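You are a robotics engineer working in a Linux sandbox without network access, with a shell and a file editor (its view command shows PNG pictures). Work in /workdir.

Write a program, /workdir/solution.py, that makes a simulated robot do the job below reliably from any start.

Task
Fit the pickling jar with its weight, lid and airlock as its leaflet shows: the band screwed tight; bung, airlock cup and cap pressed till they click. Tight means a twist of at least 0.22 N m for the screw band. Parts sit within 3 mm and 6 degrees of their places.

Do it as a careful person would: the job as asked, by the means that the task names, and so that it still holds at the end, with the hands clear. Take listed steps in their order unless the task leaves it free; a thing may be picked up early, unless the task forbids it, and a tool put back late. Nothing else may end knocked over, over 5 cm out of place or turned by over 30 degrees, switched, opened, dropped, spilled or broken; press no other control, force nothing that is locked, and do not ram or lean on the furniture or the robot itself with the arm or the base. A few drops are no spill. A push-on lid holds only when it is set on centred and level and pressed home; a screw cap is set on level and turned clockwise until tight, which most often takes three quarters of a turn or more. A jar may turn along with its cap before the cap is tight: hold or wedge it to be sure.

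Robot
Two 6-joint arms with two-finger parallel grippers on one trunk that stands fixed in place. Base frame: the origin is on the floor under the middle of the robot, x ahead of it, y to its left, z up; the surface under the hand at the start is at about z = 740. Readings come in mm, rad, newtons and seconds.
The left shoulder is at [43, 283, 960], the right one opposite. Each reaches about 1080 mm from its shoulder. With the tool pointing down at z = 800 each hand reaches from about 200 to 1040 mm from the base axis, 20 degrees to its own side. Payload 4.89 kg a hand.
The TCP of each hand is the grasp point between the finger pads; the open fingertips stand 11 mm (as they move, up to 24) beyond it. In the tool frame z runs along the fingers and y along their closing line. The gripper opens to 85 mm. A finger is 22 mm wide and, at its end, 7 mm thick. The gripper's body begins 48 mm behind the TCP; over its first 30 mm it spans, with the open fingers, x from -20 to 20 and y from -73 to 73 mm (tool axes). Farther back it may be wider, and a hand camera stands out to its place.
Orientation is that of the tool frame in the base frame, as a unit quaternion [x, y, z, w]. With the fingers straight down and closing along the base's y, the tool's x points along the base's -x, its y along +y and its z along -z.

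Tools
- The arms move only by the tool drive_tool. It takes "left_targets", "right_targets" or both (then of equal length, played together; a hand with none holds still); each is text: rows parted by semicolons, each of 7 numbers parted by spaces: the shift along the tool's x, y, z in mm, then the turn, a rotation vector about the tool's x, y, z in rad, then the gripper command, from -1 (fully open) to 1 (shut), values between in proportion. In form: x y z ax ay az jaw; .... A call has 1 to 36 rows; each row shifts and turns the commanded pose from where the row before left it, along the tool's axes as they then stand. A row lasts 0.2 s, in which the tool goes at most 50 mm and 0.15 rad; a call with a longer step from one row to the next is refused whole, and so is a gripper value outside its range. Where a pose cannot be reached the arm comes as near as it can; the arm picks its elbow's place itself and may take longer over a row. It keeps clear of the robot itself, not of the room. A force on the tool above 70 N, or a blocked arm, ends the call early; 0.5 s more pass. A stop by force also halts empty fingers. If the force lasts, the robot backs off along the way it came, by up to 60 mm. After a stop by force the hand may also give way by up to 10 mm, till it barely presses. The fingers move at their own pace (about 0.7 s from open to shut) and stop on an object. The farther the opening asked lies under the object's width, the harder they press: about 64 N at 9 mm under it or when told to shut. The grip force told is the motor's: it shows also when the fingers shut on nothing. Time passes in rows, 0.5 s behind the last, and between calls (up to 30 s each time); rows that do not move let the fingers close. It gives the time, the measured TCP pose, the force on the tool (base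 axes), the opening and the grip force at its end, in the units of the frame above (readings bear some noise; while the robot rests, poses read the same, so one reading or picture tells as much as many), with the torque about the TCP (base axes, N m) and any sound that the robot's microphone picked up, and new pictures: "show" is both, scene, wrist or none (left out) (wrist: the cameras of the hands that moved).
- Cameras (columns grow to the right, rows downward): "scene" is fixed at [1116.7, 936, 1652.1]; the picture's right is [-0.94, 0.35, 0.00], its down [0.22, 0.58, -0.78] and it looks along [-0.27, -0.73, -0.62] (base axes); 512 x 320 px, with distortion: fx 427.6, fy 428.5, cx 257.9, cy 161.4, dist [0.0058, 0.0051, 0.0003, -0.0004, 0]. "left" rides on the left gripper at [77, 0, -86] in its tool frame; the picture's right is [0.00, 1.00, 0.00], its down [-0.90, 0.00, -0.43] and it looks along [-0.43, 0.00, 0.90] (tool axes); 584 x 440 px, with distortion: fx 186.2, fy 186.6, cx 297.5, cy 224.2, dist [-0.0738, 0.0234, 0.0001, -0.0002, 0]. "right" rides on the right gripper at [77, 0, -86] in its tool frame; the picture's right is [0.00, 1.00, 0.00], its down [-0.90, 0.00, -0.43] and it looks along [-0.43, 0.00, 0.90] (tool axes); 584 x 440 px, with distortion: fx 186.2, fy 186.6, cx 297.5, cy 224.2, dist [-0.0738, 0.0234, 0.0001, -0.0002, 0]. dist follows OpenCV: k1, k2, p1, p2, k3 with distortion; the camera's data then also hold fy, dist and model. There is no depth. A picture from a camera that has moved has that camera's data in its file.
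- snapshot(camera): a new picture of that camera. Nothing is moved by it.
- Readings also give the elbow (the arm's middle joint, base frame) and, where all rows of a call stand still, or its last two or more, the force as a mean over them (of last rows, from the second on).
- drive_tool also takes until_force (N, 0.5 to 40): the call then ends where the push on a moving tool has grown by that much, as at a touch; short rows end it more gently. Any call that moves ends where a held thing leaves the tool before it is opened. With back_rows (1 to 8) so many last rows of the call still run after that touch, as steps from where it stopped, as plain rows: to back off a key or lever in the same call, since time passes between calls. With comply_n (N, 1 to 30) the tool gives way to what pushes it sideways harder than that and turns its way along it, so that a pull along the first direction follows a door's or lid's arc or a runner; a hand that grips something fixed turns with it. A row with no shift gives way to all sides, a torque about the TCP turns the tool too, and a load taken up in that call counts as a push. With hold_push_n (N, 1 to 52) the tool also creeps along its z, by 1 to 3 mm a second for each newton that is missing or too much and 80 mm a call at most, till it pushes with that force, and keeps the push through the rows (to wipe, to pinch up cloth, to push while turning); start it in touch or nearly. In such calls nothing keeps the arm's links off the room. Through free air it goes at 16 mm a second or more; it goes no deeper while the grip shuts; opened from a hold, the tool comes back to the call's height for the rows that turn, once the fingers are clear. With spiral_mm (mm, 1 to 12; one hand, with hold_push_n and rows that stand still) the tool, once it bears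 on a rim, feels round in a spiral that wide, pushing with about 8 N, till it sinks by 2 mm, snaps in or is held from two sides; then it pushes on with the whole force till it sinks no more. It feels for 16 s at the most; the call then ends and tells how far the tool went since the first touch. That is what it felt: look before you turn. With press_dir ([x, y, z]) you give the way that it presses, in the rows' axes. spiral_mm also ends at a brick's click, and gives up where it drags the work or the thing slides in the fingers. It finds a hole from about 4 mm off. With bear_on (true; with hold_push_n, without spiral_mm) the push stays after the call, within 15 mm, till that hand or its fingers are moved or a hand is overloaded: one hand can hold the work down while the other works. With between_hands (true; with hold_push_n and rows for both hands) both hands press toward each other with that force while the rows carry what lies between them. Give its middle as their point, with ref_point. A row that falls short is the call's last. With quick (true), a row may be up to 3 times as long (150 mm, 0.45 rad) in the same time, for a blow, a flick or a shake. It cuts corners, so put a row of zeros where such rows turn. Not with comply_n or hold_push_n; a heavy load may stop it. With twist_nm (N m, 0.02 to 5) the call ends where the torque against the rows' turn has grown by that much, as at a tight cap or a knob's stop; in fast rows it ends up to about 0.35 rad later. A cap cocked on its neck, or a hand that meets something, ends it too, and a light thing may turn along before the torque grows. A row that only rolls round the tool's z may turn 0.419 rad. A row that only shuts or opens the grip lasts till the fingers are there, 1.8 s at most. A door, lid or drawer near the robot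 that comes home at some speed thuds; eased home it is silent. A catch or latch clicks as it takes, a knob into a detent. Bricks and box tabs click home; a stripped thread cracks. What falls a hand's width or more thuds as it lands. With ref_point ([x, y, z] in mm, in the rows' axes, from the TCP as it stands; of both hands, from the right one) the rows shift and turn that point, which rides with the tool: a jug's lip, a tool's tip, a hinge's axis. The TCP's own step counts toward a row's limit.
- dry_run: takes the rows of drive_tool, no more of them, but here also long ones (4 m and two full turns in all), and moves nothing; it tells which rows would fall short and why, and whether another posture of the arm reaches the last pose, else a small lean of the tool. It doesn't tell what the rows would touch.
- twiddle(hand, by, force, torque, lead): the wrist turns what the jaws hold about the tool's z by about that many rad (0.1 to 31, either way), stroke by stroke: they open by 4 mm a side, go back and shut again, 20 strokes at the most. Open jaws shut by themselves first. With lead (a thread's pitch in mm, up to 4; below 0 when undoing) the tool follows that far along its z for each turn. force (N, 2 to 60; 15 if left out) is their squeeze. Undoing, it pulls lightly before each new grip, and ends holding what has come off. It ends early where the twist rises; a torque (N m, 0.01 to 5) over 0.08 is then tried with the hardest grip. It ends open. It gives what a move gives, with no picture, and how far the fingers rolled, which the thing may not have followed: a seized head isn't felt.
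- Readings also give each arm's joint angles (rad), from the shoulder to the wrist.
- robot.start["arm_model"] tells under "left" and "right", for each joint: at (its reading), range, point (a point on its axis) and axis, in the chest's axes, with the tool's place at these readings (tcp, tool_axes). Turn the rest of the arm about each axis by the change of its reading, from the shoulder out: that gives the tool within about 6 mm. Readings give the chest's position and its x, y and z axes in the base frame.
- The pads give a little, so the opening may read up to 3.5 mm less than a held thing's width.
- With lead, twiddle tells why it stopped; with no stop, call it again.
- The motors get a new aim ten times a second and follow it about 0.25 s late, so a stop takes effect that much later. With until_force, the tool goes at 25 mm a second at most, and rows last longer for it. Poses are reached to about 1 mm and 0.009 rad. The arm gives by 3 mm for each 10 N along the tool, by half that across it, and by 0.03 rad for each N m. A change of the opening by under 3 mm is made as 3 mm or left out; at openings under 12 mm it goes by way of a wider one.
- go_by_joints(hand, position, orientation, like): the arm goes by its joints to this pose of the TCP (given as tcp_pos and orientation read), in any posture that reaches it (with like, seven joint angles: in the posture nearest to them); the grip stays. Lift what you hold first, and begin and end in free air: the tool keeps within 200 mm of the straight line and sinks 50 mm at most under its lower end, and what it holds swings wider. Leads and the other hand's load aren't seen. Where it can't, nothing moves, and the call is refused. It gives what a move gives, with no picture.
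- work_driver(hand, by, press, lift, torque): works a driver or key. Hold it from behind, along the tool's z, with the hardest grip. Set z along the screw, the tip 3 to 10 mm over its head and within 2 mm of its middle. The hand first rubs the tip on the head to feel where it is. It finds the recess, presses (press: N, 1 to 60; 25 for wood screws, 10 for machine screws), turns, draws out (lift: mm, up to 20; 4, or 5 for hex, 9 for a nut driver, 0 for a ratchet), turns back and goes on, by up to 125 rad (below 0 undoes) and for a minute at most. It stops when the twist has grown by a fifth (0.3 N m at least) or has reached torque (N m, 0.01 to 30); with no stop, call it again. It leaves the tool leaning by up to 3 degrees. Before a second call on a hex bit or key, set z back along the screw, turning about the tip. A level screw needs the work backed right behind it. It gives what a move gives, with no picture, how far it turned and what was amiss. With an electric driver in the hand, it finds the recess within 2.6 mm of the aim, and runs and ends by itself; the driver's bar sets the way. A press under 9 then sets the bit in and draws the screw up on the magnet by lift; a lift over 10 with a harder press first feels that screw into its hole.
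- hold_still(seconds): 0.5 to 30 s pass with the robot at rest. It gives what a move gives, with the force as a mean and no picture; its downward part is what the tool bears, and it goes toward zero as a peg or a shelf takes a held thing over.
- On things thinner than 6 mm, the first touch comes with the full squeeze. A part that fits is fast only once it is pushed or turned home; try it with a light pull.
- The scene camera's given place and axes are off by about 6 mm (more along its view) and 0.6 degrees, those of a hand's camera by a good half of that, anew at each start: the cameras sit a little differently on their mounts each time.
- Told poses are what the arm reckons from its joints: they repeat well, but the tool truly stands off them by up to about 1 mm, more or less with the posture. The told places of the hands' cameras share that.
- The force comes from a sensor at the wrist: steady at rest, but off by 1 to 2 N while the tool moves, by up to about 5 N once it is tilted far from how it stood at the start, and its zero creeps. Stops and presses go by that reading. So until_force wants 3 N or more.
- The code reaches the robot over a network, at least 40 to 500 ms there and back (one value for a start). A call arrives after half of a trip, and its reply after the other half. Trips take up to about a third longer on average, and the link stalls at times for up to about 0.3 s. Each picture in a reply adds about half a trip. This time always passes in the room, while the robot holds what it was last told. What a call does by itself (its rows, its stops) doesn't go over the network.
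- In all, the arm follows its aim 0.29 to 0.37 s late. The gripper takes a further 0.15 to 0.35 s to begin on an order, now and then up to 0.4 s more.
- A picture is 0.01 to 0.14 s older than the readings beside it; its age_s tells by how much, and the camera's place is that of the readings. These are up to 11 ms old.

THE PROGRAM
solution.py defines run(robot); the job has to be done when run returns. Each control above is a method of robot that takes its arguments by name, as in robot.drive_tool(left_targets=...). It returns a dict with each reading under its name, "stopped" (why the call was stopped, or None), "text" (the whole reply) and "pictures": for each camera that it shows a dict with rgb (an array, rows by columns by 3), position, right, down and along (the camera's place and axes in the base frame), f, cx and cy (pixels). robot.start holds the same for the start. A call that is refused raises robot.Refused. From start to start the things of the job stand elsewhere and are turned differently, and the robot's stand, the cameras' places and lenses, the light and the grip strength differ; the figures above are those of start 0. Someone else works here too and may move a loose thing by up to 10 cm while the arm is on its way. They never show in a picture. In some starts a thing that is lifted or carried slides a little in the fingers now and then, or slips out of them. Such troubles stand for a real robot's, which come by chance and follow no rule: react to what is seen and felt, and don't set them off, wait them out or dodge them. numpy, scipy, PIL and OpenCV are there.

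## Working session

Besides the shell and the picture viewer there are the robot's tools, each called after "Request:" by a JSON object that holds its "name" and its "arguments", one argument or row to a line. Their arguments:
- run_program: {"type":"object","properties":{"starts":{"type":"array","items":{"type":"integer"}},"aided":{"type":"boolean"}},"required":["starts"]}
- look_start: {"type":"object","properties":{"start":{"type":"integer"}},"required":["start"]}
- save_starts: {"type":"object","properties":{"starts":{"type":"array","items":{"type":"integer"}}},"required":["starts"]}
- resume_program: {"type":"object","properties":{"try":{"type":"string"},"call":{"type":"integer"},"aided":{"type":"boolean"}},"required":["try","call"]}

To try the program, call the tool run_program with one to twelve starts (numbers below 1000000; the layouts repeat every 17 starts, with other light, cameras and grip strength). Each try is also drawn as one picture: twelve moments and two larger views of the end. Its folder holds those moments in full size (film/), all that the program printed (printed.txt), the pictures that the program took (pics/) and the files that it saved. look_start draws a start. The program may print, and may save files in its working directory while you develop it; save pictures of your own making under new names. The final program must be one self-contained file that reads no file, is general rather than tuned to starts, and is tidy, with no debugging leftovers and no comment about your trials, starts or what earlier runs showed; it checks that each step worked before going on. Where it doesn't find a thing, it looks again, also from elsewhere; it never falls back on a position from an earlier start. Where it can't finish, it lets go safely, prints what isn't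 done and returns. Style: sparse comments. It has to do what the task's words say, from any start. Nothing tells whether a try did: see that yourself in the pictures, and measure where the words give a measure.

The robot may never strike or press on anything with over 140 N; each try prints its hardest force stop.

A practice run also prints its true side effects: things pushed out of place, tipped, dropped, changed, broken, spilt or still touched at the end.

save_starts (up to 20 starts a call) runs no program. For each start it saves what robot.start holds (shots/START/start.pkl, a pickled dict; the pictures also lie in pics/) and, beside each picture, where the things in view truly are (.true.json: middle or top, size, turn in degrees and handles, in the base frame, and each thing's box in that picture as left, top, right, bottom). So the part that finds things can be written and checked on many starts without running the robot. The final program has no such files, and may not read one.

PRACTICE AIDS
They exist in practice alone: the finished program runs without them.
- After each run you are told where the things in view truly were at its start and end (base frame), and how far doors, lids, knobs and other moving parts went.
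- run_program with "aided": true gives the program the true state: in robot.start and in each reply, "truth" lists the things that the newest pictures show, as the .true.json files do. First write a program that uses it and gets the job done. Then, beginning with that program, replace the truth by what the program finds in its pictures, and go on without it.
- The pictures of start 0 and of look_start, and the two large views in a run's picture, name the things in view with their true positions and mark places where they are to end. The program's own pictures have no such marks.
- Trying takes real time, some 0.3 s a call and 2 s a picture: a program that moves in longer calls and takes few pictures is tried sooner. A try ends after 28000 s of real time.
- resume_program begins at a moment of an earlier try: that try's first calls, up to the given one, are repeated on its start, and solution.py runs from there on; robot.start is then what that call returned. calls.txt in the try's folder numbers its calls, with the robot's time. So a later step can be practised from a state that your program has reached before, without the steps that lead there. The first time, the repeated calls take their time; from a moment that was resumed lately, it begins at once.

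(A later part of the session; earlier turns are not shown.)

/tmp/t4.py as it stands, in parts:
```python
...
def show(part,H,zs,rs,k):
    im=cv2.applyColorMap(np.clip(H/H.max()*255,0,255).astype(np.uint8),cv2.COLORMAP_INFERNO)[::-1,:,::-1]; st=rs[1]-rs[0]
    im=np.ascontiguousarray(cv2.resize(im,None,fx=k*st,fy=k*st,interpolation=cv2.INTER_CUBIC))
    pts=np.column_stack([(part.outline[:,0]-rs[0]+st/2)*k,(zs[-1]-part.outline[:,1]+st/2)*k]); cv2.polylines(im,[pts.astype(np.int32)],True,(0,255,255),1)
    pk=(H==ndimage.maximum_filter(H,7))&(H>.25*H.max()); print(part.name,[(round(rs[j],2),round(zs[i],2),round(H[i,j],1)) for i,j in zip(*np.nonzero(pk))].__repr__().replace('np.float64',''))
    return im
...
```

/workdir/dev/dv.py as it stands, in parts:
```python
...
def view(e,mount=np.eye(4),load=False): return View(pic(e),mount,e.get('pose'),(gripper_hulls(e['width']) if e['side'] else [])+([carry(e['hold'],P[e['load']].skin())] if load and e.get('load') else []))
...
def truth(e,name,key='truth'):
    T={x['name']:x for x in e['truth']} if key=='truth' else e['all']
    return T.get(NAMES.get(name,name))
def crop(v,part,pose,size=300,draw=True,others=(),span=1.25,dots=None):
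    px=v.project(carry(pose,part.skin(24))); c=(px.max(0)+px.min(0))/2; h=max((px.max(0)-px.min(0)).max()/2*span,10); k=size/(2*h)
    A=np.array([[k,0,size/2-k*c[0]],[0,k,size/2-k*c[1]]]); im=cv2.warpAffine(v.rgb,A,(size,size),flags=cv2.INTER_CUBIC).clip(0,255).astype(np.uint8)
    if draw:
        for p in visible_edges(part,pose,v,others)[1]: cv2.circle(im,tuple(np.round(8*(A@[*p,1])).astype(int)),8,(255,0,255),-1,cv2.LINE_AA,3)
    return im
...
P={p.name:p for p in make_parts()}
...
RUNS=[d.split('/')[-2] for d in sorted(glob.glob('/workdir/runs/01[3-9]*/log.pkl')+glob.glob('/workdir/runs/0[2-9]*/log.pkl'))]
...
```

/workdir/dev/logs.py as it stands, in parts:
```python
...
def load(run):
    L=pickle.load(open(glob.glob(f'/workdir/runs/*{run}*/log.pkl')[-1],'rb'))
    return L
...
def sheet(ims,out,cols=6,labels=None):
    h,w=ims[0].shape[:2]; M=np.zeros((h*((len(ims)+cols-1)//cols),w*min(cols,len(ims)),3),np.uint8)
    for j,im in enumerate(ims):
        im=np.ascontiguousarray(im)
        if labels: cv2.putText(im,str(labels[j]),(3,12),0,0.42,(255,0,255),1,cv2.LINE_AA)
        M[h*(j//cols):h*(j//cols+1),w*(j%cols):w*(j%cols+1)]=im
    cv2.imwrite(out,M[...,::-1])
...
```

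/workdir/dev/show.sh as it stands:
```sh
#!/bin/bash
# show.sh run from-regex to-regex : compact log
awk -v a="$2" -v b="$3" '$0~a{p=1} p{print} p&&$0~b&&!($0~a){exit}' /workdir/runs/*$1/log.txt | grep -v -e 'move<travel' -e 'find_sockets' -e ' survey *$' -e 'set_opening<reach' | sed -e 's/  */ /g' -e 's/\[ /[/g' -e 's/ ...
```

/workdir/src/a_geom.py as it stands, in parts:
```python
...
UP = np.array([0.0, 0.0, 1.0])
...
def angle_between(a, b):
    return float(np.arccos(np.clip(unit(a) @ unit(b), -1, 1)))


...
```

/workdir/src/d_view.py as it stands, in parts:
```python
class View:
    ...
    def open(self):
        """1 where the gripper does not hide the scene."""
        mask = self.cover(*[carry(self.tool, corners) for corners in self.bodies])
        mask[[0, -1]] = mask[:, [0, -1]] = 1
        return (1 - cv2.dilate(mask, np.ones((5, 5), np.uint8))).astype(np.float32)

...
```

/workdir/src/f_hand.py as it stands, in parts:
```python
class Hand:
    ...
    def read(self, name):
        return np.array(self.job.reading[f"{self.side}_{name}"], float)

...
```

```bash
cd /workdir && export OMP_NUM_THREADS=1 OPENBLAS_NUM_THREADS=1 && cat > dev/t_slides.py <<'E'
exec(open('/workdir/dev/dv.py').read())
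n=0
for run in RUNS:
    if not run.startswith(tuple(sys.argv[1:])): continue
    ref=None
    for i,e in enumerate(load(run)):
        if not e.get('truth') or not e['side']: continue
        name=e.get('load') or (e['tag'].split()[1] if e['tag'].startswith('held') else None)
        if not name: continue
        t=truth(e,name)
        if not t: continue
        c=(np.linalg.inv(e['pose'])@[*t['centre'],1])[:3]
        if e['tag'].startswith('held'): ref=c; n+=1; last=e; continue
        if ref is not None and np.linalg.norm(c-ref)>1.9:
            print(run[-3:],i,e['tag'],name,'moved',(c-ref).round(1),'tilt',t['tilt'],'w',last['width'],e['width'],'lean %.0f'%np.degrees(angle_between(last['pose'][:3,2],-UP)),'%.0f'%np.degrees(angle_between(e['pose'][:3,2],-UP)),'t %.0f'%(e['t']-last['t'])); ref=c
print(n,'picks')
E
python3 dev/t_slides.py 016; grep -h -e ' drift' runs/016*/log.txt | awk '{print $2}' | sort -n | tr '\n' ' '; echo; grep -e SLID -B2 runs/016*/log.txt | grep -v '^--' | sed -e 's/runs.016_start//' -e 's/.log.txt//' -e 's/  */ /g' | cut -c1-130
```

```text
308 110 over cup cup moved [ 0.6 -0.6 -1.7] tilt 3 w 33.3 33.3 lean 28 60 t 21
308 132 over cup cup moved [-0.6 -1.4 -1.2] tilt 3 w 33.3 33.3 lean 28 60 t 48
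312 134 over band band moved [ 0.8 -0.4 -3.7] tilt 0 w 58.0 58.0 lean 0 1 t 11
315 55 inspect lid band moved [-0.1  1.2 -3.3] tilt 2 w 58.8 58.8 lean 10 10 t 7
315 111 over cap cap moved [-1.4  0.1  1.5] tilt 0 w 40.0 40.0 lean 0 0 t 11
316 28 over follower follower moved [ 0.5 -0.   5.1] tilt 0 w 9.9 9.7 lean 0 0 t 23
318 111 inspect cup bell moved [ 0.1 -0.7 -5.8] tilt 0 w 24.4 23.7 lean 0 0 t 4
318 130 inspect cup cap moved [ -1.   -1.7 -45.2] tilt 8 w 40.0 38.9 lean 0 0 t 6
320 73 over band band moved [-0.3  0.2 -2.4] tilt 0 w 58.8 58.8 lean 0 0 t 16
322 69 inspect lid bung moved [-0.3 -0.1 -3.6] tilt 0 w 17.5 16.8 lean 0 0 t 5
322 97 inspect cup bell moved [0.4 0.  1.9] tilt 0 w 24.5 24.5 lean 0 0 t 6
105 picks
0.04 0.05 0.05 0.05 0.06 0.06 0.06 0.07 0.07 0.07 0.07 0.08 0.08 0.08 0.08 0.09 0.09 0.09 0.10 0.11 0.11 0.11 0.11 0.11 0.11 0.11 0.12 0.12 0.12 0.12 0.13 0.14 0.14 0.14 0.14 0.14 0.14 0.14 0.15 0.15 0.15 0.15 0.16 0.16 0.16 0.16 0.17 0.17 0.17 0.18 0.18 0.18 0.18 0.18 0.19 0.19 0.19 0.19 0.19 0.20 0.20 0.20 0.21 0.21 0.21 0.21 0.22 0.23 0.23 0.23 0.24 0.24 0.25 0.25 0.25 0.26 0.26 0.26 0.26 0.27 0.28 0.28 0.28 0.28 0.28 0.29 0.29 0.29 0.29 0.29 0.30 0.30 0.30 0.31 0.31 0.31 0.31 0.32 0.32 0.32 0.32 0.33 0.33 0.33 0.34 0.34 0.34 0.34 0.35 0.35 0.35 0.35 0.35 0.36 0.36 0.36 0.36 0.36 0.36 0.37 0.37 0.38 0.38 0.40 0.41 0.41 0.41 0.43 0.43 0.44 0.44 0.45 0.45 0.45 0.46 0.47 0.47 0.48 0.48 0.48 0.48 0.48 0.49 0.49 0.49 0.50 0.51 0.51 0.51 0.51 0.51 0.51 0.51 0.51 0.51 0.51 0.51 0.52 0.52 0.52 0.52 0.53 0.53 0.53 0.53 0.54 0.54 0.54 0.54 0.54 0.54 0.55 0.55 0.55 0.55 0.55 0.55 0.55 0.55 0.55 0.55 0.55 0.55 0.56 0.56 0.56 0.56 0.56 0.56 0.57 0.57 0.57 0.57 0.57 0.57 0.57 0.57 0.58 0.59 0.59 0.59 0.59 0.59 0.60 0.60 0.60 0.60 0.61 0.62 0.62 0.62 0.63 0.63 0.64 0.65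 0.65 0.66 0.69 0.69 0.72 0.72 0.82 0.84 0.86 0.90 0.96 0.99 1.01 1.04 1.08 1.11 1.13 1.14 1.30 2.25 2.27 2.30 2.46 2.54 2.84 
306-P57 c188 346.9 r over band ([833.0, -33.0, 899.0], 1, [890.0, 907.0]) 
306- drift 1.04 [832.7 -33.6 897.8] tilt 0 ERR [-0.3 -0.6 -1.2] -1
306: SLID 0.83 [-0. 0. -2.3] [832.7 -33.6 900.1] tilt 0 ERR [-0.3 -0.6 1.1] -1
312-P134 c377 706.3 r over band ([649.0, -39.0, 902.0], 0, [894.0, 910.0]) 
312- drift 2.46 [649.8 -38.2 898.3] tilt 0 ERR [ 0.8 0.8 -3.7] 0
312: SLID 0.75 [ 0. 0. -6.2] [649.7 -38.2 904.5] tilt 0 ERR [0.7 0.8 2.5] 0
313-P71 c264 521.6 l over bung ([824.0, 10.0, 913.0], 0, [902.0, 923.0]) 
313- drift 1.14 [824.5 9.8 912.2] tilt 0 ERR [ 0.5 -0.2 -0.8] 0
313: SLID 0.78 [ 0. 0. -1.2] [824.5 9.8 913.5] tilt 0 ERR [ 0.5 -0.2 0.5] 0
315-P57 c190 366.6 r over band ([829.0, 107.0, 901.0], 2, [892.0, 911.0]) 
315- drift 2.30 [829.4 107.4 897.9] tilt 0 ERR [ 0.4 0.4 -3.1] -2
315: SLID 0.81 [ 0. -0. -4.2] [828.7 107.3 902.1] tilt 0 ERR [-0.3 0.3 1.1] -2
316-P28 c74 134.0 r over follower ([761.0, -29.0, 902.0], 0, [882.0, 923.0]) 
316- drift 2.25 [762. -28.4 907.4] tilt 0 ERR [1. 0.6 5.4] 0
316: SLID 0.76 [ 0. -0. 2.4] [762. -28.4 905. ] tilt 0 ERR [1. 0.6 3. ] 0
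318-P57 c185 289.4 r over band ([708.0, -44.0, 900.0], 0, [891.0, 908.0]) 
318- drift 1.30 [708.4 -45.1 898.2] tilt 0 ERR [ 0.4 -1.1 -1.8] 0
318: SLID 0.79 [ 0. 0. -2.1] [708.4 -45.1 900.3] tilt 0 ERR [ 0.4 -1.1 0.3] 0
318-P91 c343 543.2 r over cup ([710.0, -43.0, 947.0], 1, [914.0, 980.0]) 
318- drift 0.96 [710.2 -42.9 946. ] tilt 0 ERR [ 0.2 0.1 -1. ] -1
318: SLID 0.55 [-0. 0. 2.2] [708.8 -41.3 945.4] tilt 0 ERR [-1.2 1.7 -1.6] -1
318-P113 c448 686.0 r over bell ([709.0, -43.0, 987.0], 0, [967.0, 1008.0]) 
318- drift 2.84 [709.8 -42.6 981.2] tilt 0 ERR [ 0.8 0.4 -5.8] 0
318: SLID 0.79 [-3.3 0. 2.7] [714.5 -39.9 978.4] tilt 6 ERR [ 5.5 3.1 -8.6] 6
318-P132 c528 800.5 l over cap ([708.0, -44.0, 1014.0], 7, [1004.0, 1023.0]) 
318- drift 1.11 [709.3 -43.7 967.5] tilt 0 ERR [ 1.3 0.3 -46.5] -7
318: SLID -0.46 [-2.7 -0. 0.4] [709.1 -45.1 967. ] tilt 12 ERR [ 1.1 -1.1 -47. ] 5
318-P156 c597 924.2 l over cap ([709.0, -44.0, 967.0], 179, [960.0, 974.0]) 
318- drift 0.99 [708.9 -43.7 966.8] tilt 1 ERR [-0.1 0.3 -0.2] -178
318: SLID 0.69 [-1.6 0. 1.9] [708.5 -45.9 964.9] tilt 5 ERR [-0.5 -1.9 -2.1] -174
320-P73 c220 482.5 r over band ([841.0, -19.0, 900.0], 0, [892.0, 908.0]) 
320- drift 2.27 [841.4 -19.4 897.6] tilt 0 ERR [ 0.4 -0.4 -2.4] 0
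320: SLID 0.77 [ 0. 0. -2.8] [841.4 -19.4 900.4] tilt 0 ERR [ 0.4 -0.4 0.4] 0
320-P118 c431 888.0 r over bell ([842.0, -18.0, 982.0], 1, [961.0, 1003.0]) 
320- drift 1.01 [842.2 -17. 981.6] tilt 0 ERR [ 0.2 1. -0.4] -1
320: SLID 0.71 [-3.4 -0. 6.2] [842.2 -21. 974.8] tilt 5 ERR [ 0.2 -3. -7.2] 4
321-P71 c262 467.1 l over bung ([685.0, 64.0, 913.0], 0, [902.0, 923.0]) 
321- drift 1.08 [685.3 63.4 912.5] tilt 0 ERR [ 0.3 -0.6 -0.5] 0
321: SLID 0.75 [-0. 0. -2.9] [685.3 63.4 915.4] tilt 0 ERR [ 0.3 -0.6 2.4] 0
322-P71 c269 411.3 r over bung ([715.0, -99.0, 916.0], 0, [905.0, 926.0]) 
322- drift 2.54 [715.2 -99.9 912.4] tilt 0 ERR [ 0.2 -0.9 -3.6] 0
322: SLID 0.65 [-4. 0. -0.1] [ 715.2 -103.6 912.4] tilt 1 ERR [ 0.2 -4.6 -3.6] 1
322-P98 c384 571.2 r over bell ([714.0, -99.0, 980.0], 0, [960.0, 1001.0]) 
322- drift 1.13 [715.1 -99.1 981.4] tilt 0 ERR [ 1.1 -0.1 1.4] 0
322: SLID 0.75 [ 0. -0. 1.8] [715.1 -99.1 979.6] tilt 0 ERR [ 1.1 -0.1 -0.4] 0
```

```bash
cd /workdir
dev/show.sh 016_start316 'FITTED bung' 'Trying.*XX' | head -42; echo; dev/show.sh 016_start306 'FITTED bung' 'XXX' | head -20; grep stock runs/016_start306/log.txt | head -9 | grep cup; dev/show.sh 016_start320 'FITTED weight' 'held lid' | grep -v stock | head -30
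```

```text
FITTED bung 552.3
P100 c350 557.8 l inspect cup ([895.0, 166.0, 757.0], 90, [733.0, 781.0]) 
P101 c352 559.6 l inspect cup ([895.0, 166.0, 757.0], 90, [733.0, 781.0]) 
 M measure cup 0.69 [894.1 165. 754.6] tilt 87 ERR [-0.9 -1. -2.4] -3
 c354 564.9 l grasp<pick<fetch [897.9 195.3 791.9] F [1.3 -0.2 1.1] T-0.10 w45.6/0 
P102 c355 564.9 l approach cup ([895.0, 166.0, 757.0], 90, [733.0, 781.0]) 
 M confirm cup 0.70 [894. 166.8 754.6] tilt 87 ERR [-1. 0.8 -2.4] -3
 c356 567.7 l grasp<pick<fetch [897.2 194.9 775.2] F [1.7 0.1 2.3] T-0.11 w45.6/0 STOP force 
Trying again: the fingers met something at the cup.
 c357 569.3 l shift<let_go [897.9 194.1 820.1] F [1.5 -0.2 1.1] T-0.12 w45.6/0 
P103 c360 572.4 l inspect cup ([895.0, 166.0, 757.0], 90, [733.0, 781.0]) 
P104 c362 574.2 l inspect cup ([895.0, 166.0, 757.0], 90, [733.0, 781.0]) 
 M measure cup 0.67 [894.3 165.2 754.5] tilt 87 ERR [-0.7 -0.8 -2.5] -3
 c364 579.0 l grasp<pick<fetch [898.2 195. 792.8] F [1.5 -0.1 0.9] T-0.11 w45.6/0 
P105 c365 579.0 l approach cup ([895.0, 166.0, 757.0], 90, [733.0, 781.0]) 
 M confirm cup 0.73 [894.2 167.1 754.5] tilt 87 ERR [-0.8 1.1 -2.5] -3
 c366 582.0 l grasp<pick<fetch [897. 194.5 775.2] F [1.7 0. 2.] T-0.13 w45.6/0 STOP force 
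Trying again: the fingers met something at the cup.
 c367 583.5 l shift<let_go [896.7 194.5 820.] F [1.5 -0.3 1.2] T-0.11 w45.6/0 
P106 c370 586.4 l inspect cup ([895.0, 166.0, 757.0], 90, [733.0, 781.0]) 
P107 c372 588.5 l inspect cup ([895.0, 166.0, 757.0], 90, [733.0, 781.0]) 
 M measure cup 0.66 [895.4 165.7 756.] tilt 89 ERR [0.4 -0.3 -1.] -1
 c374 595.5 l grasp<pick<fetch [897.4 195. 794.] F [1.7 -0.4 1.1] T-0.14 w45.6/0 
P108 c375 595.5 l approach cup ([895.0, 166.0, 757.0], 90, [733.0, 781.0]) 
 M confirm cup 0.78 [894.5 166.5 757.2] tilt 89 ERR [-0.5 0.5 0.2] -1
 c376 598.5 l grasp<pick<fetch [897.4 193.6 775.3] F [1.7 0.4 1.7] T-0.12 w45.6/0 STOP force 
Trying again: the fingers met something at the cup.
 c377 600.0 l shift<let_go [897. 193.7 820.] F [1.5 -0.1 0.9] T-0.15 w45.6/0 
 c378 601.6 l set_opening<survey<search [897. 193.7 820.1] F [1.3 -0.1 0.6] T-0.12 w85.3/0 
 c396 629.4 r set_opening<survey<search [519.5 -519.1 1091.1] F [0.7 0.1 0.1] T0.01 w85.3/0 
 stock jar [763.5 -30.2 807.5] tilt 0 ERR [0.5 -0.2 0.5] 0
 stock follower [763.5 -30.2 852.2] tilt 0 ERR [-0.5 -1.2 0.2] 0
 stock weight [763.5 -30.2 849.] tilt 0 ERR [-0.5 -2.2 0.] 0
 stock lid [763.5 -30.2 879.5] tilt 0 ERR [-0.5 -0.2 0.5] 0
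 stock band [763.5 -30.2 872.] tilt 0 ERR [0.5 -0.2 0.] 0
 stock bung [763.5 -30.2 890.4] tilt 0 ERR [0.5 -0.2 -0.6] 0
 stock cup [894.6 166. 757.4] tilt 88 ERR [-0.4 0. 0.4] -2
 stock bell [738.2 181.1 766.2] tilt 0 ERR [0.2 -0.9 0.2] 0
 stock cap [809.8 201.3 752.4] tilt 0 ERR [-0.2 -1.7 0.4] 0
P125 c416 672.2 l inspect cup ([895.0, 166.0, 757.0], 90, [733.0, 781.0]) 
P126 c418 674.2 l inspect cup ([895.0, 166.0, 757.0], 90, [733.0, 781.0]) 
 M measure cup 0.65 [895.6 165.3 755.6] tilt 89 ERR [0.6 -0.7 -1.4] -1

FITTED bung 554.8
P78 c306 567.1 l inspect cup ([745.0, 214.0, 763.0], 90, [743.0, 783.0]) 
P79 c308 568.7 l inspect cup ([745.0, 214.0, 763.0], 90, [743.0, 783.0]) 
 M measure cup 0.77 [744.1 217.3 758.1] tilt 89 ERR [-0.9 3.3 -4.9] -1
Trying again: no hand can get at the cup.
 c309 573.4 l shift<let_go [719.7 59.3 847.9] F [1.3 0.9 -3.6] T0.09 w45.2/0 
Trying again: no hand can get at the cup.
 c310 575.9 l shift<let_go [719.7 59.4 893.1] F [0.8 2. -2.8] T0.07 w45.2/0 
Trying again: no hand can get at the cup.
 c311 578.6 l shift<let_go [719.7 59.3 937.8] F [1.1 1.3 -2.9] T0.10 w45.2/0 
 c312 580.3 l set_opening<survey<search [719.7 59.3 937.8] F [0.8 0.6 -3.1] T0.06 w85.2/0 
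 c330 616.6 r set_opening<survey<search [522.2 -521.8 1088.] F [-0.7 0.1 -0.7] T0.00 w84.8/0 
 stock jar [832.9 -34.3 807.5] tilt 0 ERR [0.9 -0.3 0.5] 0
 stock follower [832.9 -34.3 852.2] tilt 0 ERR [0.9 -0.3 0.2] 0
 stock weight [832.9 -34.3 849.] tilt 0 ERR [-0.1 0.7 0.] 0
 stock lid [832.9 -34.3 879.5] tilt 0 ERR [0.9 0.7 0.5] 0
 stock band [832.9 -34.3 872.] tilt 0 ERR [0.9 -0.3 0.] 0
 stock bung [832.9 -34.3 890.4] tilt 0 ERR [-0.1 0.7 0.4] 0
 stock cup [744.2 213.9 763.2] tilt 89 ERR [-0.8 -0.1 0.2] -1
 stock bell [828.9 127. 766.2] tilt 0 ERR [0.9 -1. 0.2] 0
   stock cup [743.8 213.5 757.7] tilt 91 ERR [-1.2 -0.5 -5.3] 1
FITTED weight 279.6
Trying again: no hand can get at the lid.
 c131 283.5 r shift<let_go [840.1 -94.8 950.2] F [-0.1 0.1 -0.5] T-0.01 w17.6/0 
Trying again: no hand can get at the lid.
 c132 286.2 r shift<let_go [840. -95. 995.2] F [0. -0.3 -0.2] T-0.01 w17.6/0 
Trying again: no hand can get at the lid.
 c133 289.0 r shift<let_go [840. -94.8 1039.8] F [-0.1 0. -0.4] T-0.01 w17.6/0 
 c135 294.8 l set_opening<survey<search [520. 519.2 1091.] F [-0.1 -0.8 0.] T0.00 w85.3/0 
 c153 332.0 r set_opening<survey<search [518.3 -518.4 1089.8] F [0.2 0.4 -0.1] T0.01 w85.3/0 
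P58 c172 394.9 r inspect lid ([773.0, -184.0, 756.0], 0, [746.0, 767.0]) 
P59 c174 397.2 r inspect lid ([773.0, -184.0, 756.0], 0, [746.0, 767.0]) 
 M measure lid 0.76 [773.4 -183.1 756.6] tilt 0 ERR [0.4 0.9 0.6] 0
 c176 405.4 r grasp<pick<fetch [773.7 -182.5 795.3] F [-0.1 0. 0.5] T0.00 w38.4/0 
P60 c177 405.4 r approach lid ([773.0, -184.0, 756.0], 0, [746.0, 767.0]) 
 M confirm lid 0.72 [773.1 -182.8 756.5] tilt 0 ERR [0.1 1.2 0.5] 0
 c178 408.5 r grasp<pick<fetch [773. -183.4 781.3] F [-0.2 0.2 0.5] T0.01 w38.4/0 
 c179 409.7 r move<settle<grasp [773. -183.2 782.7] F [-0.3 0.2 0.3] T0.02 w38.4/0 
 c180 411.5 r set_opening<grasp<pick [773.4 -182.3 782.5] F [-0.2 0. 0.2] T0.01 w26.7/40 
P61 c181 411.5 r held lid ([773.0, -183.0, 757.0], 0, [746.0, 767.0]) 
```

```bash
cd /workdir && export OMP_NUM_THREADS=1 OPENBLAS_NUM_THREADS=1 && grep 'stock lid' runs/016_start320/log.txt; cat > /tmp/v1.py <<'E'
exec(open('/workdir/dev/dv.py').read())
ims=[];lab=[]
for run,I in(('016_start316',(100,101,102)),('016_start306',(78,79)),('016_start319',[])):
    L=load(run)
    if not I: I=[i for i,e in enumerate(L) if e['tag'] in('approach cup','held cup')][:8]; print(I); I=[I[0],I[3],I[4]]
    for i in I:
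        e=L[i]; v=view(e,e['mount']); ims.append(crop(v,P['cup'],e['poses']['cup'],270,True,span=2.2)); lab.append('%s %d'%(run[-3:],i))
sheet(ims,'/workdir/v/m1.png',4,lab)
E
python3 /tmp/v1.py; dev/show.sh 016_start319 'FITTED bung' 'over cup' | grep -v -e stock -e ^P -e let_go| head -60
```

```text
   stock lid [ 773.  -183.5  750.8] tilt 179 ERR [ 0.   0.5 -5.2] 179
   stock lid [ 773.2 -183.1  756.5] tilt 0 ERR [0.2 0.9 0.5] 0
[80, 83, 86, 107, 108, 111, 112, 115]
FITTED bung 517.9
 M measure cup 0.67 [698.9 287.1 751.7] tilt 90 ERR [-1.1 0.1 -11.3] 0
 c301 533.4 l grasp<pick<lay_clear [672.7 273.6 797.7] F [0.3 -0.3 0.4] T0.01 w18.6/0 
 M confirm cup 0.59 [699.3 284.2 751.7] tilt 90 ERR [-0.7 -2.8 -11.3] 0
 c303 536.9 l grasp<pick<lay_clear [672.8 273.5 776.3] F [0.2 0.2 1.1] T0.02 w18.6/0 STOP force 
Trying again: the fingers met something at the cup.
 M measure cup 0.65 [699. 286.9 752.4] tilt 90 ERR [-1. -0.1 -10.6] -0
 c311 548.9 l grasp<pick<lay_clear [673.5 273.3 798.] F [0.3 -0.2 0.] T-0.01 w18.6/0 
 M confirm cup 0.61 [698.1 286.3 752.4] tilt 90 ERR [-1.9 -0.7 -10.6] -0
 c313 552.5 l grasp<pick<lay_clear [673.8 273.5 776.3] F [0.2 0. 0.9] T0.02 w18.6/0 STOP force 
Trying again: the fingers met something at the cup.
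 M measure cup 0.65 [699.2 287. 752.5] tilt 90 ERR [-0.8 0. -10.5] -0
 c321 563.9 l grasp<pick<lay_clear [673.1 273.3 798.7] F [0.3 0.1 -0.2] T-0.02 w18.6/0 
 M confirm cup 0.62 [698.3 286.5 752.5] tilt 90 ERR [-1.7 -0.5 -10.5] -0
 c323 567.7 l grasp<pick<lay_clear [673.7 273.3 776.5] F [-0.1 -0.2 0.7] T0.00 w18.6/0 STOP force 
Trying again: the fingers met something at the cup.
 c325 571.4 l set_opening<survey<search [673.3 273.3 821.] F [0.1 0. -0.9] T-0.01 w85.1/0 
 c344 609.8 r set_opening<survey<search [522.6 -520.6 1089.6] F [0.4 -0.4 0.1] T0.02 w85.1/0 
 M measure cup 0.55 [699.7 288.1 761.9] tilt 90 ERR [-0.3 1.1 -1.1] 0
 M measure cup 0.61 [699.4 288.1 762.3] tilt 89 ERR [-0.6 1.1 -0.7] -1
 c373 683.7 l grasp<pick<lay_clear [673. 274.5 809.] F [0.4 0. 0.] T-0.01 w18.6/0 
 M confirm cup 0.41 [698.8 287.1 763.3] tilt 89 ERR [-1.2 0.1 0.3] -1
 c375 687.5 l grasp<pick<lay_clear [673.5 274.6 783.1] F [0.3 0. 0.1] T-0.01 w18.6/0 
 c376 688.6 l move<settle<grasp [673.3 274.5 781.8] F [0.7 0.2 0.1] T-0.01 w18.6/0 
 c377 690.2 l set_opening<grasp<pick [673.3 274.5 781.7] F [0.7 0. -0.1] T0.00 w8.0/56 
 M confirm cup 0.09 [699. 287.6 763.3] tilt 89 ERR [-0. -0.4 0.3] -2
Trying again: the cup sits badly in the fingers.
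 M measure cup 0.62 [700.1 287.1 760.8] tilt 91 ERR [0.1 1.1 -2.2] 1
 c387 707.2 l grasp<pick<lay_clear [674.3 273.4 809.5] F [0.8 -0.1 -0.2] T-0.01 w19.4/0 
 M confirm cup 0.40 [699.9 286.1 763.5] tilt 91 ERR [-0.1 0.1 0.5] 1
 c389 711.0 l grasp<pick<lay_clear [675.1 273.8 782.6] F [0.5 -0.3 0.] T0.01 w19.4/0 
 c390 712.2 l move<settle<grasp [675.2 273.6 783.4] F [0.3 -0.3 -0.2] T0.00 w19.4/0 
 c391 713.3 l move<settle<grasp [673.6 273.9 783.4] F [0.9 -0.5 -0.4] T0.00 w19.4/0 
 c392 714.5 l move<settle<grasp [674.3 273.4 783.4] F [0.9 -0.3 -0.5] T-0.01 w19.4/0 
 c393 716.3 l set_opening<grasp<pick [674.8 273.7 783.5] F [0.6 0. -0.6] T-0.01 w7.6/57 
 M confirm cup 0.05 [699.2 286.8 763.5] tilt 91 ERR [-0.8 -0.2 0.5] 1
Trying again: the cup sits badly in the fingers.
 M measure cup 0.61 [699.6 288.1 762.3] tilt 89 ERR [0.6 1.1 -0.7] -1
 c403 733.5 l grasp<pick<lay_clear [673.2 273.9 809.7] F [0.4 -0.4 -0.2] T0.00 w19.8/0 
 M confirm cup 0.37 [700. 287.8 763.4] tilt 89 ERR [1. 0.8 0.4] -1
 c405 737.5 l grasp<pick<lay_clear [673.6 273.6 781.7] F [0.5 -0.2 0.] T0.00 w19.8/0 
 c406 738.6 l move<settle<grasp [673.8 274.9 782.1] F [0.4 -0.2 -0.1] T0.00 w19.8/0 
 c407 739.8 l move<settle<grasp [672.8 274.2 782.1] F [0.9 0.1 -0.4] T0.00 w19.8/0 
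 c408 741.0 l move<settle<grasp [674. 274. 782.2] F [0.2 -0.2 -0.4] T-0.02 w19.8/0 
 c409 742.1 l move<settle<grasp [673.2 274.9 782.2] F [0.5 -0.3 -0.6] T-0.03 w19.8/0 
 c410 743.9 l set_opening<grasp<pick [673.2 275. 782.3] F [0.2 -0.4 -0.2] T-0.02 w7.6/57 
 M confirm cup 0.12 [699.6 288.6 763.4] tilt 89 ERR [0.6 0.6 0.4] -1
Trying again: the cup sits badly in the fingers.
 c414 750.3 l set_opening<survey<search [673.3 274.9 826.7] F [0.4 -0.3 -0.4] T-0.02 w84.4/0 
 c432 783.5 r set_opening<survey<search [519.9 -519.4 1090.5] F [0. -1. 0.2] T0.02 w85.1/0 
 M measure cup 0.60 [699.4 288.2 761.4] tilt 90 ERR [0.4 1.2 -1.6] -0
 M measure cup 0.63 [699.4 286.1 760.1] tilt 89 ERR [0.4 -0.9 -2.9] -1
 c461 851.6 l grasp<pick<lay_clear [673.3 272.4 802.6] F [0.3 -0.2 0.1] T0.01 w18.2/0 
 M confirm cup 0.66 [698.6 286.2 757.1] tilt 89 ERR [-0.4 -0.8 -5.9] -1
 c463 855.4 l grasp<pick<lay_clear [674.2 272.8 776.3] F [0.8 -0.4 -0.3] T-0.01 w18.2/0 
 c464 856.6 l move<settle<grasp [672.9 272.7 776.6] F [0.2 -0.2 -0.4] T-0.01 w18.2/0 
 c465 858.3 l set_opening<grasp<pick [672.9 272.7 776.6] F [0.3 -0.4 -0.4] T-0.01 w7.6/56 
 M confirm cup 0.66 [698.5 286.8 757.1] tilt 89 ERR [-0.5 -0.2 -5.9] -1
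 c467 860.7 l move<pick<lay_clear [672.5 272.7 821.5] F [0. -0.2 -0.8] T-0.02 w7.6/57 
 c470 873.0 l move<set_down<lay_clear [770.2 -107.2 791.2] F [0.5 -0.2 -1.2] T0.00 w7.6/57 
```

View /workdir/v/m1.png

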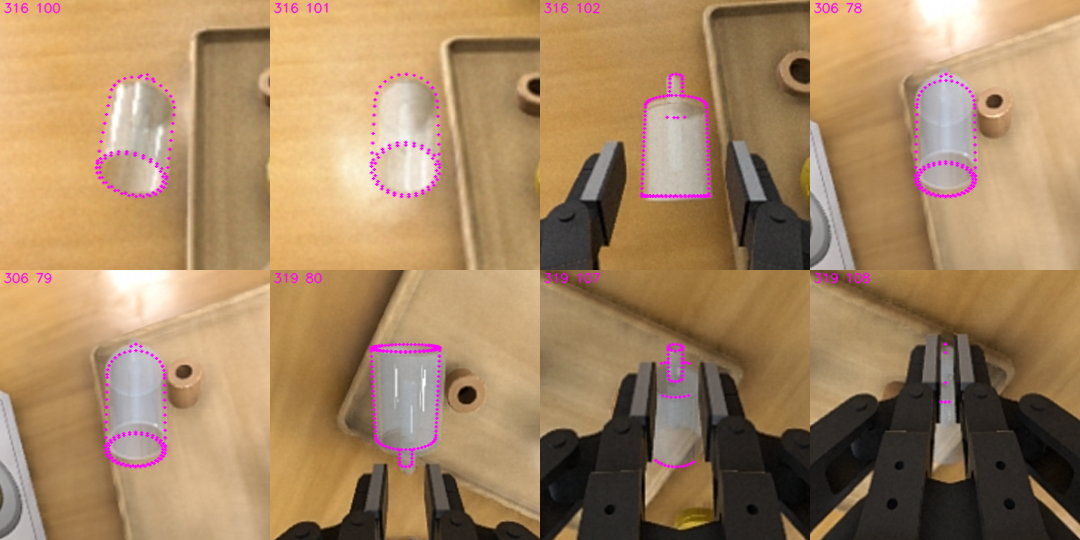

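```bash
cd /workdir && dev/show.sh 016_start318 'held cap' 'XXX' | head -36; echo; dev/show.sh 016_start312 'held follower' 'FITTED follower' | grep -v -e 'stock [^f]' | head -30
```

```text
P129 c520 789.3 l held cap ([862.0, 309.0, 747.0], 0, [740.0, 753.0]) 
 M confirm cap 0.68 [862.7 309. 746.4] tilt 0 ERR [0.7 0. -0.6] 0
 c521 791.4 l move<pick<fetch [862. 309.1 811.6] F [-0.5 -0.4 0.] T-0.01 w40.0/45 
P130 c523 795.3 l inspect cup ([709.0, -43.0, 916.0], 1, [883.0, 949.0]) 
P131 c525 797.3 l inspect cup ([709.0, -43.0, 916.0], 1, [883.0, 949.0]) 
 M measure cup 0.72 [709.1 -44.1 916.2] tilt 0 ERR [0.1 -1.1 0.2] -1
 c527 800.5 l move<set_on [709.2 -43.5 987.8] F [-0.2 -0.5 0.5] T0.02 w38.9/31 
P132 c528 800.5 l over cap ([708.0, -44.0, 1014.0], 7, [1004.0, 1023.0]) 
 drift 1.11 [709.3 -43.7 967.5] tilt 0 ERR [1.3 0.3 -46.5] -7
 SLID -0.46 [-2.7 -0. 0.4] [709.1 -45.1 967.] tilt 12 ERR [1.1 -1.1 -47.] 5
Trying again: the cap has slid in the fingers.
 c530 807.0 l move<set_down<let_go [861.7 309.1 781.1] F [0.1 -0.6 1.] T0.02 w29.7/0 STOP held t 
Trying again: the cap left the fingers.
 c531 808.7 l shift<let_go [861.7 309. 825.9] F [-0.1 -0.2 0.3] T0.00 w29.7/0 
 c532 810.4 l set_opening<survey<search [861.7 309. 826.] F [-0.2 -0.3 0.3] T0.00 w85.1/0 
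 c550 843.4 r set_opening<survey<search [518.5 -518.9 1087.6] F [-1.5 0.7 0.5] T-0.02 w85.1/0 
 stock jar [709.9 -42.9 807.5] tilt 0 ERR [0.9 0.1 0.5] 0
 stock follower [709.9 -42.9 852.2] tilt 0 ERR [-0.1 0.1 0.2] 0
 stock weight [709.9 -42.9 849.] tilt 0 ERR [0.9 -0.9 0.] 0
 stock lid [709.9 -42.9 879.5] tilt 0 ERR [-0.1 0.1 0.5] 0
 stock band [709.9 -42.9 872.] tilt 0 ERR [0.9 0.1 0.] 0
 stock bung [709.9 -42.9 890.4] tilt 0 ERR [0.9 0.1 -0.6] -1
 stock cup [709.9 -42.9 916.2] tilt 0 ERR [0.9 0.1 0.2] -1
 stock bell [709.9 -42.9 924.2] tilt 0 ERR [-0.1 2.1 -0.8] -1
 stock cap [852.1 304.9 746.4] tilt 0 ERR [0.1 0.9 0.4] -180
P149 c570 888.6 l inspect cap ([852.0, 304.0, 746.0], 180, [740.0, 753.0]) 
P150 c572 890.4 l inspect cap ([852.0, 304.0, 746.0], 180, [740.0, 753.0]) 
 M measure cap 0.91 [853. 304.3 747.2] tilt 0 ERR [1. 0.3 1.2] -180
 c574 896.6 l grasp<pick<fetch [852.9 304.3 779.1] F [-0.1 -0.4 0.8] T0.02 w51.3/0 
P151 c575 896.6 l approach cap ([852.0, 304.0, 746.0], 180, [740.0, 753.0]) 
 M confirm cap 0.72 [853.2 303.6 746.4] tilt 0 ERR [1.2 -0.4 0.4] -180
 c576 898.9 l grasp<pick<fetch [853.4 304.3 766.9] F [-0.3 -0.5 0.8] T0.01 w51.3/0 
 c577 900.0 l move<settle<grasp [853.4 304.2 767.] F [-0.3 -0.3 0.9] T0.00 w51.3/0 
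 c578 901.0 l move<settle<grasp [852.5 305. 765.9] F [-0.5 -0.1 1.] T0.01 w51.3/0 
 c579 902.0 l move<settle<grasp [852.6 303.6 767.2] F [-0.3 0. 0.5] T0.00 w51.3/0 
 c580 903.1 l move<settle<grasp [853.3 304.5 765.9] F [-0.2 -0.1 1.1] T-0.02 w51.3/0 

P24 c61 119.3 r held follower ([789.0, -156.0, 767.0], 1, [746.0, 788.0]) 
 M confirm follower 0.84 [788.6 -155.9 770.7] tilt 0 ERR [-0.4 0.1 3.7] -1
 c62 121.4 r move<pick<fetch [788.9 -156. 849.9] F [0.1 0.8 0.] T0.01 w9.7/57 
P25 c64 124.0 r inspect jar ([651.0, -41.0, 807.0], 0, [740.0, 875.0]) 
P26 c66 125.9 r inspect jar ([651.0, -41.0, 807.0], 0, [740.0, 875.0]) 
 M measure jar 0.73 [650.1 -39.9 807.5] tilt 0 ERR [-0.9 1.1 0.5] 0
Trying again: the follower left the fingers.
 c68 130.0 r set_opening<let_go [649.1 -39.4 951.5] F [0.4 0.4 0.] T0.01 w8.0/0 
 c69 131.6 r shift<let_go [648.9 -39.1 996.4] F [0.3 0.5 -0.6] T0.00 w8.0/0 
P27 c71 133.5 r inspect follower ([674.0, -41.0, 895.0], 0, [875.0, 916.0]) 
P28 c73 135.3 r inspect follower ([674.0, -41.0, 895.0], 0, [875.0, 916.0]) 
 M measure follower -0.01 [649.1 -36.8 852.2] tilt 0 ERR [-24.9 4.2 -42.8] 0
 c75 141.0 l set_opening<survey<search [520.6 519.6 1090.2] F [-0.4 0.4 -0.3] T0.00 w85.1/0 
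 c93 174.4 r set_opening<survey<search [522.2 -520.1 1090.3] F [0.4 0.5 -0.3] T0.00 w84.7/0 
 stock follower None
Trying again: the follower is not in sight.
 c110 218.8 r shift<let_go [734.7 -460.2 995.2] F [-0.2 0.4 -0.5] T-0.01 w84.7/0 
P45 c112 222.6 r inspect follower ([674.0, -41.0, 895.0], 0, [875.0, 916.0]) 
P46 c114 224.5 r inspect follower ([674.0, -41.0, 895.0], 0, [875.0, 916.0]) 
 M measure follower -0.01 [648.5 -36.2 852.2] tilt 0 ERR [-25.5 4.8 -42.8] 0
 c116 230.3 l set_opening<survey<search [520.7 520.6 1089.6] F [-0.3 -0.1 -0.1] T-0.01 w85.1/0 
 c134 264.1 r set_opening<survey<search [517.1 -519.5 1088.5] F [0.5 0.9 0.3] T-0.01 w84.7/0 
 stock follower None
Trying again: the follower is not in sight.
 c151 319.7 r shift<let_go [800.7 -365. 994.9] F [0.6 0.4 -0.4] T-0.02 w84.7/0 
P63 c153 323.0 r inspect follower ([674.0, -41.0, 895.0], 0, [875.0, 916.0]) 
P64 c155 324.9 r inspect follower ([674.0, -41.0, 895.0], 0, [875.0, 916.0]) 
 M measure follower 0.31 [655.8 -37.7 852.2] tilt 0 ERR [-18.2 3.3 -42.8] 0
P65 c158 329.1 r inspect jar ([651.0, -41.0, 807.0], 0, [740.0, 875.0]) 
P66 c160 331.0 r inspect jar ([651.0, -41.0, 807.0], 0, [740.0, 875.0]) 
```

```bash
cd /workdir && dev/show.sh 016_start312 'FITTED weight' 'held lid' | grep -v -e 'stock [^l]' -e let_go -e settle| head -14; dev/show.sh 016_start312 'held bung' 'FITTED bung' | grep -v -e 'stock [^b]' -e settle | awk 'NR<14||NR>52' | head -90
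```

```text
FITTED weight 446.8
P84 c243 451.1 r inspect lid ([766.0, -189.0, 756.0], 0, [746.0, 767.0]) 
P85 c245 453.0 r inspect lid ([766.0, -189.0, 756.0], 0, [746.0, 767.0]) 
 M measure lid 0.02 [668.6 -193.3 771.5] tilt 88 ERR [-97.4 -4.3 15.5] 88
Trying again: the lid is not where it was.
 c248 461.9 l set_opening<survey<search [522.2 520.7 1090.9] F [-0.6 -0.1 -0.2] T-0.02 w85.1/0 
 c266 497.1 r set_opening<survey<search [519.4 -519.2 1090.5] F [0.2 0.8 0.2] T-0.01 w84.7/0 
 stock lid [766. -188.8 756.7] tilt 179 ERR [0. 0.2 0.7] 179
Trying again: no hand can get at the lid.
Trying again: no hand can get at the lid.
 c286 548.9 l set_opening<survey<search [520.3 518.6 1089.8] F [-0.3 0.3 0.5] T-0.02 w85.1/0 
 c304 581.4 r set_opening<survey<search [520.6 -520.6 1089.7] F [1.1 0.5 -0.5] T-0.01 w84.7/0 
 stock lid [765.9 -188.2 756.5] tilt 0 ERR [-0.1 0.8 0.5] 0
P118 c323 630.0 r inspect lid ([766.0, -189.0, 756.0], 0, [746.0, 767.0]) 
P147 c447 823.2 r held bung ([735.0, 160.0, 757.0], 0, [746.0, 767.0]) 
 M confirm bung 0.72 [735. 159.9 760.1] tilt 0 ERR [0. -0.1 3.1] 0
 c448 825.4 r move<pick<fetch [735.4 160. 830.5] F [1. 0.8 -1.3] T-0.01 w18.1/14 
P148 c450 828.3 r inspect lid ([650.0, -38.0, 879.0], 0, [869.0, 890.0]) 
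P149 c452 830.1 r inspect lid ([650.0, -38.0, 879.0], 0, [869.0, 890.0]) 
 M measure lid 0.85 [650.6 -38.6 879.5] tilt 0 ERR [0.6 -0.6 0.5] 0
 c454 833.4 r move<set_on [651.8 -39.4 939.] F [0.2 0.9 0.6] T0.01 w23.2/40 
P150 c455 833.4 r over bung ([652.0, -39.0, 910.0], 0, [899.0, 920.0]) 
 drift 0.53 [652. -38.9 912.9] tilt 0 ERR [0. 0.1 2.9] 0
 c460 840.1 r shift<set_on [650.6 -39.1 926.7] F [1.3 1.4 -0.4] T0.00 w23.2/41 STOP force 
 c461 841.4 r move<set_on [650.1 -39.7 938.9] F [0.6 1. -0.9] T-0.03 w23.2/40 
P151 c462 841.4 r over bung ([650.0, -39.0, 909.0], 0, [899.0, 920.0]) 
 drift 0.53 [650.3 -39.2 912.8] tilt 0 ERR [0.3 -0.2 3.8] 0
 drift 0.57 [648.5 -40.6 912.2] tilt 0 ERR [0.5 0.4 3.2] -2
 c519 906.7 r shift<set_on [648.5 -40.5 929.9] F [1.2 0.4 0.3] T-0.01 w23.2/41 STOP force 
 c520 907.9 r shift<set_on [648.6 -40.6 948.2] F [0.5 0.5 -0.6] T-0.02 w23.2/40 
Trying again: the bung does not go in.
 c522 912.1 r move<set_down<let_go [735. 159.6 799.8] F [0.5 0.6 0.2] T0.00 w23.2/40 
 c523 915.3 r shift<set_down<let_go [735.3 159.9 787.6] F [0.7 0.6 0.3] T0.00 w23.2/41 STOP forc 
 c524 916.9 r set_opening<release<set_down [735.2 159.9 787.6] F [0.6 0.6 0.2] T-0.01 w35.9/0 
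 c525 918.4 r move<release<set_down [735.4 159.8 819.6] F [0.3 0.4 -0.6] T-0.02 w35.9/0 
P162 c528 921.1 r inspect bung ([735.0, 160.0, 756.0], 0, [746.0, 767.0]) 
P163 c530 923.0 r inspect bung ([735.0, 160.0, 756.0], 0, [746.0, 767.0]) 
 M measure bung 0.84 [735.3 159.7 760.2] tilt 0 ERR [0.3 -0.3 4.2] 0
 c532 929.7 r grasp<pick<fetch [735.1 159.3 798.3] F [0.5 1. -0.6] T-0.01 w35.9/0 
P164 c533 929.7 r approach bung ([735.0, 160.0, 756.0], 0, [746.0, 767.0]) 
 M confirm bung 0.90 [735.2 159.8 760.2] tilt 0 ERR [0.2 -0.2 4.2] 0
 c534 932.0 r grasp<pick<fetch [735.8 160.5 785.6] F [0.7 0.7 0.3] T0.00 w35.9/0 
 c536 934.7 r set_opening<grasp<pick [735.4 159.5 786.4] F [1. 1.3 1.] T-0.01 w18.1/14 
P165 c537 934.7 r held bung ([735.0, 160.0, 756.0], 0, [746.0, 767.0]) 
 M confirm bung 0.72 [735.2 159.7 760.2] tilt 0 ERR [0.2 -0.3 4.2] 0
 c538 936.9 r move<pick<fetch [734.8 159.3 830.7] F [0.9 0.2 -0.4] T-0.02 w18.1/13 
P166 c540 940.4 r inspect lid ([650.0, -37.0, 879.0], 0, [869.0, 890.0]) 
P167 c542 942.4 r inspect lid ([650.0, -37.0, 879.0], 0, [869.0, 890.0]) 
 M measure lid 0.84 [650.2 -37.8 879.5] tilt 0 ERR [0.2 -0.8 0.5] 0
 c544 946.7 r move<set_on [650.4 -38.2 938.3] F [0.5 1.4 -0.3] T-0.01 w23.2/39 
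P168 c545 946.7 r over bung ([650.0, -38.0, 908.0], 0, [898.0, 919.0]) 
 drift 0.55 [650.4 -38.1 912.1] tilt 0 ERR [0.4 -0.1 4.1] 0
 c547 950.4 r shift<set_on [650.3 -38.1 926.6] F [0.8 1.1 0.5] T-0.01 w23.2/40 STOP force 
 c548 951.6 r move<set_on [649.9 -37.5 938.9] F [1.2 -0.2 -0.7] T-0.03 w23.2/40 
P169 c549 951.6 r over bung ([650.0, -37.0, 909.0], 0, [899.0, 920.0]) 
 drift 0.52 [650. -37.5 912.7] tilt 0 ERR [0. -0.5 3.7] 0
 c554 958.4 r shift<set_on [650. -37.9 927.1] F [1.7 1.2 -1.5] T-0.02 w23.2/39 STOP force 
 c555 959.6 r move<set_on [650.4 -37.4 938.9] F [0.3 1. -0.4] T-0.02 w23.2/40 
P170 c556 959.6 r over bung ([650.0, -37.0, 909.0], 0, [898.0, 920.0]) 
 drift 0.56 [650.5 -37.3 912.7] tilt 0 ERR [0.5 -0.3 3.7] 0
 c558 963.1 r shift<set_on [651.4 -38.2 928.6] F [0.2 1.2 -0.4] T0.00 w23.2/40 STOP force 
 c559 964.3 r move<set_on [649.6 -37. 938.3] F [0.5 1. -1.1] T-0.02 w23.2/40 
P171 c560 964.3 r over bung ([649.0, -37.0, 909.0], 0, [898.0, 919.0]) 
 drift 0.54 [649.6 -36.9 912.1] tilt 0 ERR [0.6 0.1 3.1] 0
 c562 967.9 r shift<set_on [649.6 -37.2 928.2] F [1.3 1.2 -0.1] T-0.01 w23.2/40 STOP force 
 c563 969.1 r move<set_on [650. -39.1 938.8] F [1. 0.9 -1.2] T-0.01 w23.2/40 
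P172 c564 969.1 r over bung ([650.0, -39.0, 909.0], 1, [898.0, 920.0]) 
 drift 0.58 [650.1 -38.9 912.6] tilt 0 ERR [0.1 0.1 3.6] -1
 c569 975.9 r shift<set_on [650.3 -38.8 926.7] F [1.1 0.8 0.1] T-0.01 w23.2/40 STOP force 
 c570 977.2 r move<set_on [649.9 -36.2 939.] F [0.8 0.3 -1.] T-0.02 w23.2/40 
P173 c571 977.2 r over bung ([650.0, -36.0, 909.0], 2, [898.0, 920.0]) 
 drift 0.72 [650. -36.1 912.8] tilt 0 ERR [-0. -0.1 3.8] -2
 c576 983.8 r shift<set_on [650.7 -36.5 928.2] F [0.6 1. -1.2] T0.00 w23.2/40 STOP force 
 c577 985.0 r move<set_on [648.6 -39.3 938.8] F [0.5 0.7 -1.] T-0.03 w23.2/40 
P174 c578 985.0 r over bung ([648.0, -40.0, 908.0], 5, [896.0, 920.0]) 
 drift 0.55 [648.8 -39.1 912.6] tilt 0 ERR [0.8 0.9 4.6] -5
 c581 989.3 r shift<set_on [649.3 -38.3 930.7] F [1.5 1.1 1.] T-0.01 w23.2/40 STOP force 
 c582 990.3 r move<set_on [651.9 -38.9 938.2] F [0.8 0.7 0.1] T-0.01 w23.2/40 
P175 c583 990.3 r over bung ([652.0, -40.0, 908.0], 5, [896.0, 920.0]) 
 drift 0.56 [652.1 -38.7 912.] tilt 0 ERR [0.1 1.3 4.] -5
 c585 993.5 r shift<set_on [652.8 -37.7 931.] F [-0.1 0. 0.7] T-0.01 w23.2/40 STOP force 
 c586 994.8 r move<set_on [647.8 -36.7 938.1] F [0.6 0.9 -0.3] T-0.02 w15.2/0 STOP held 
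Trying again: the bung left the fingers.
 c587 996.4 r shift<let_go [647.7 -36.9 982.8] F [0.7 0.3 -0.5] T-0.01 w15.2/0 
P176 c589 1000.1 r inspect bung ([652.0, -38.0, 897.0], 33, [879.0, 915.0]) 
P177 c591 1002.2 r inspect bung ([652.0, -38.0, 897.0], 33, [879.0, 915.0]) 
 M measure bung 0.69 [654.5 -37.2 897.6] tilt 0 ERR [2.5 0.8 0.6] -33
P178 c594 1005.9 r inspect bung ([652.0, -38.0, 897.0], 33, [879.0, 915.0]) 
P179 c596 1008.7 r inspect bung ([652.0, -38.0, 897.0], 33, [879.0, 915.0]) 
 M measure bung 0.71 [654.6 -37. 897.9] tilt 0 ERR [2.6 1. 0.9] -33
 c602 1017.3 r shift<press_top [654.3 -37.3 936.2] F [0.4 1.4 0.9] T0.00 w0.0/43 STOP force 
 c603 1018.8 r shift<click_home<press_top [654.2 -37.3 936.] F [-0.6 1. 6.4] T0.00 w0.0/46 
 c604 1020.2 r shift<click_home<press_top [653.6 -36.6 934.1] F [-2.4 0.6 8.9] T-0.05 w0.0/46 
 c605 1021.6 r shift<click_home<press_top [653.4 -36.4 934.] F [-1.6 0.7 13.8] T-0.04 w0.0/47 
 c606 1023.1 r shift<click_home<press_top [653.6 -36.3 934.] F [-4.1 0.7 19.7] T-0.06 w0.0/47 
 c607 1024.5 r shift<click_home<press_top [652. -36.3 932.4] F [-6.9 0. 23.] T-0.06 w0.0/47 
 c608 1025.9 r shift<click_home<press_top [651.6 -36.7 929.3] F [-6.4 0.1 22.6] T-0.02 w0.0/47 
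 c609 1027.4 r shift<click_home<press_top [651.2 -36.5 925.9] F [-7.7 -1.3 22.9] T0.00 w0.0/47 snap
 c610 1029.0 r shift<bear<click_home [653. -36.9 925.7] F [0.5 1.3 0.5] T-0.01 w0.0/43 
 c611 1030.4 r shift<press_top [652.5 -36.9 950.7] F [-0.3 0.7 -0.4] T-0.02 w0.0/44 
P180 c613 1032.8 r inspect bung ([651.0, -39.0, 890.0], 0, [880.0, 901.0]) 
P181 c615 1035.5 r inspect bung ([651.0, -39.0, 890.0], 0, [880.0, 901.0]) 
 M measure bung 0.89 [651. -38.2 893.4] tilt 0 ERR [0. 0.8 3.4] 0
Trying again: the bung is not fast.
```

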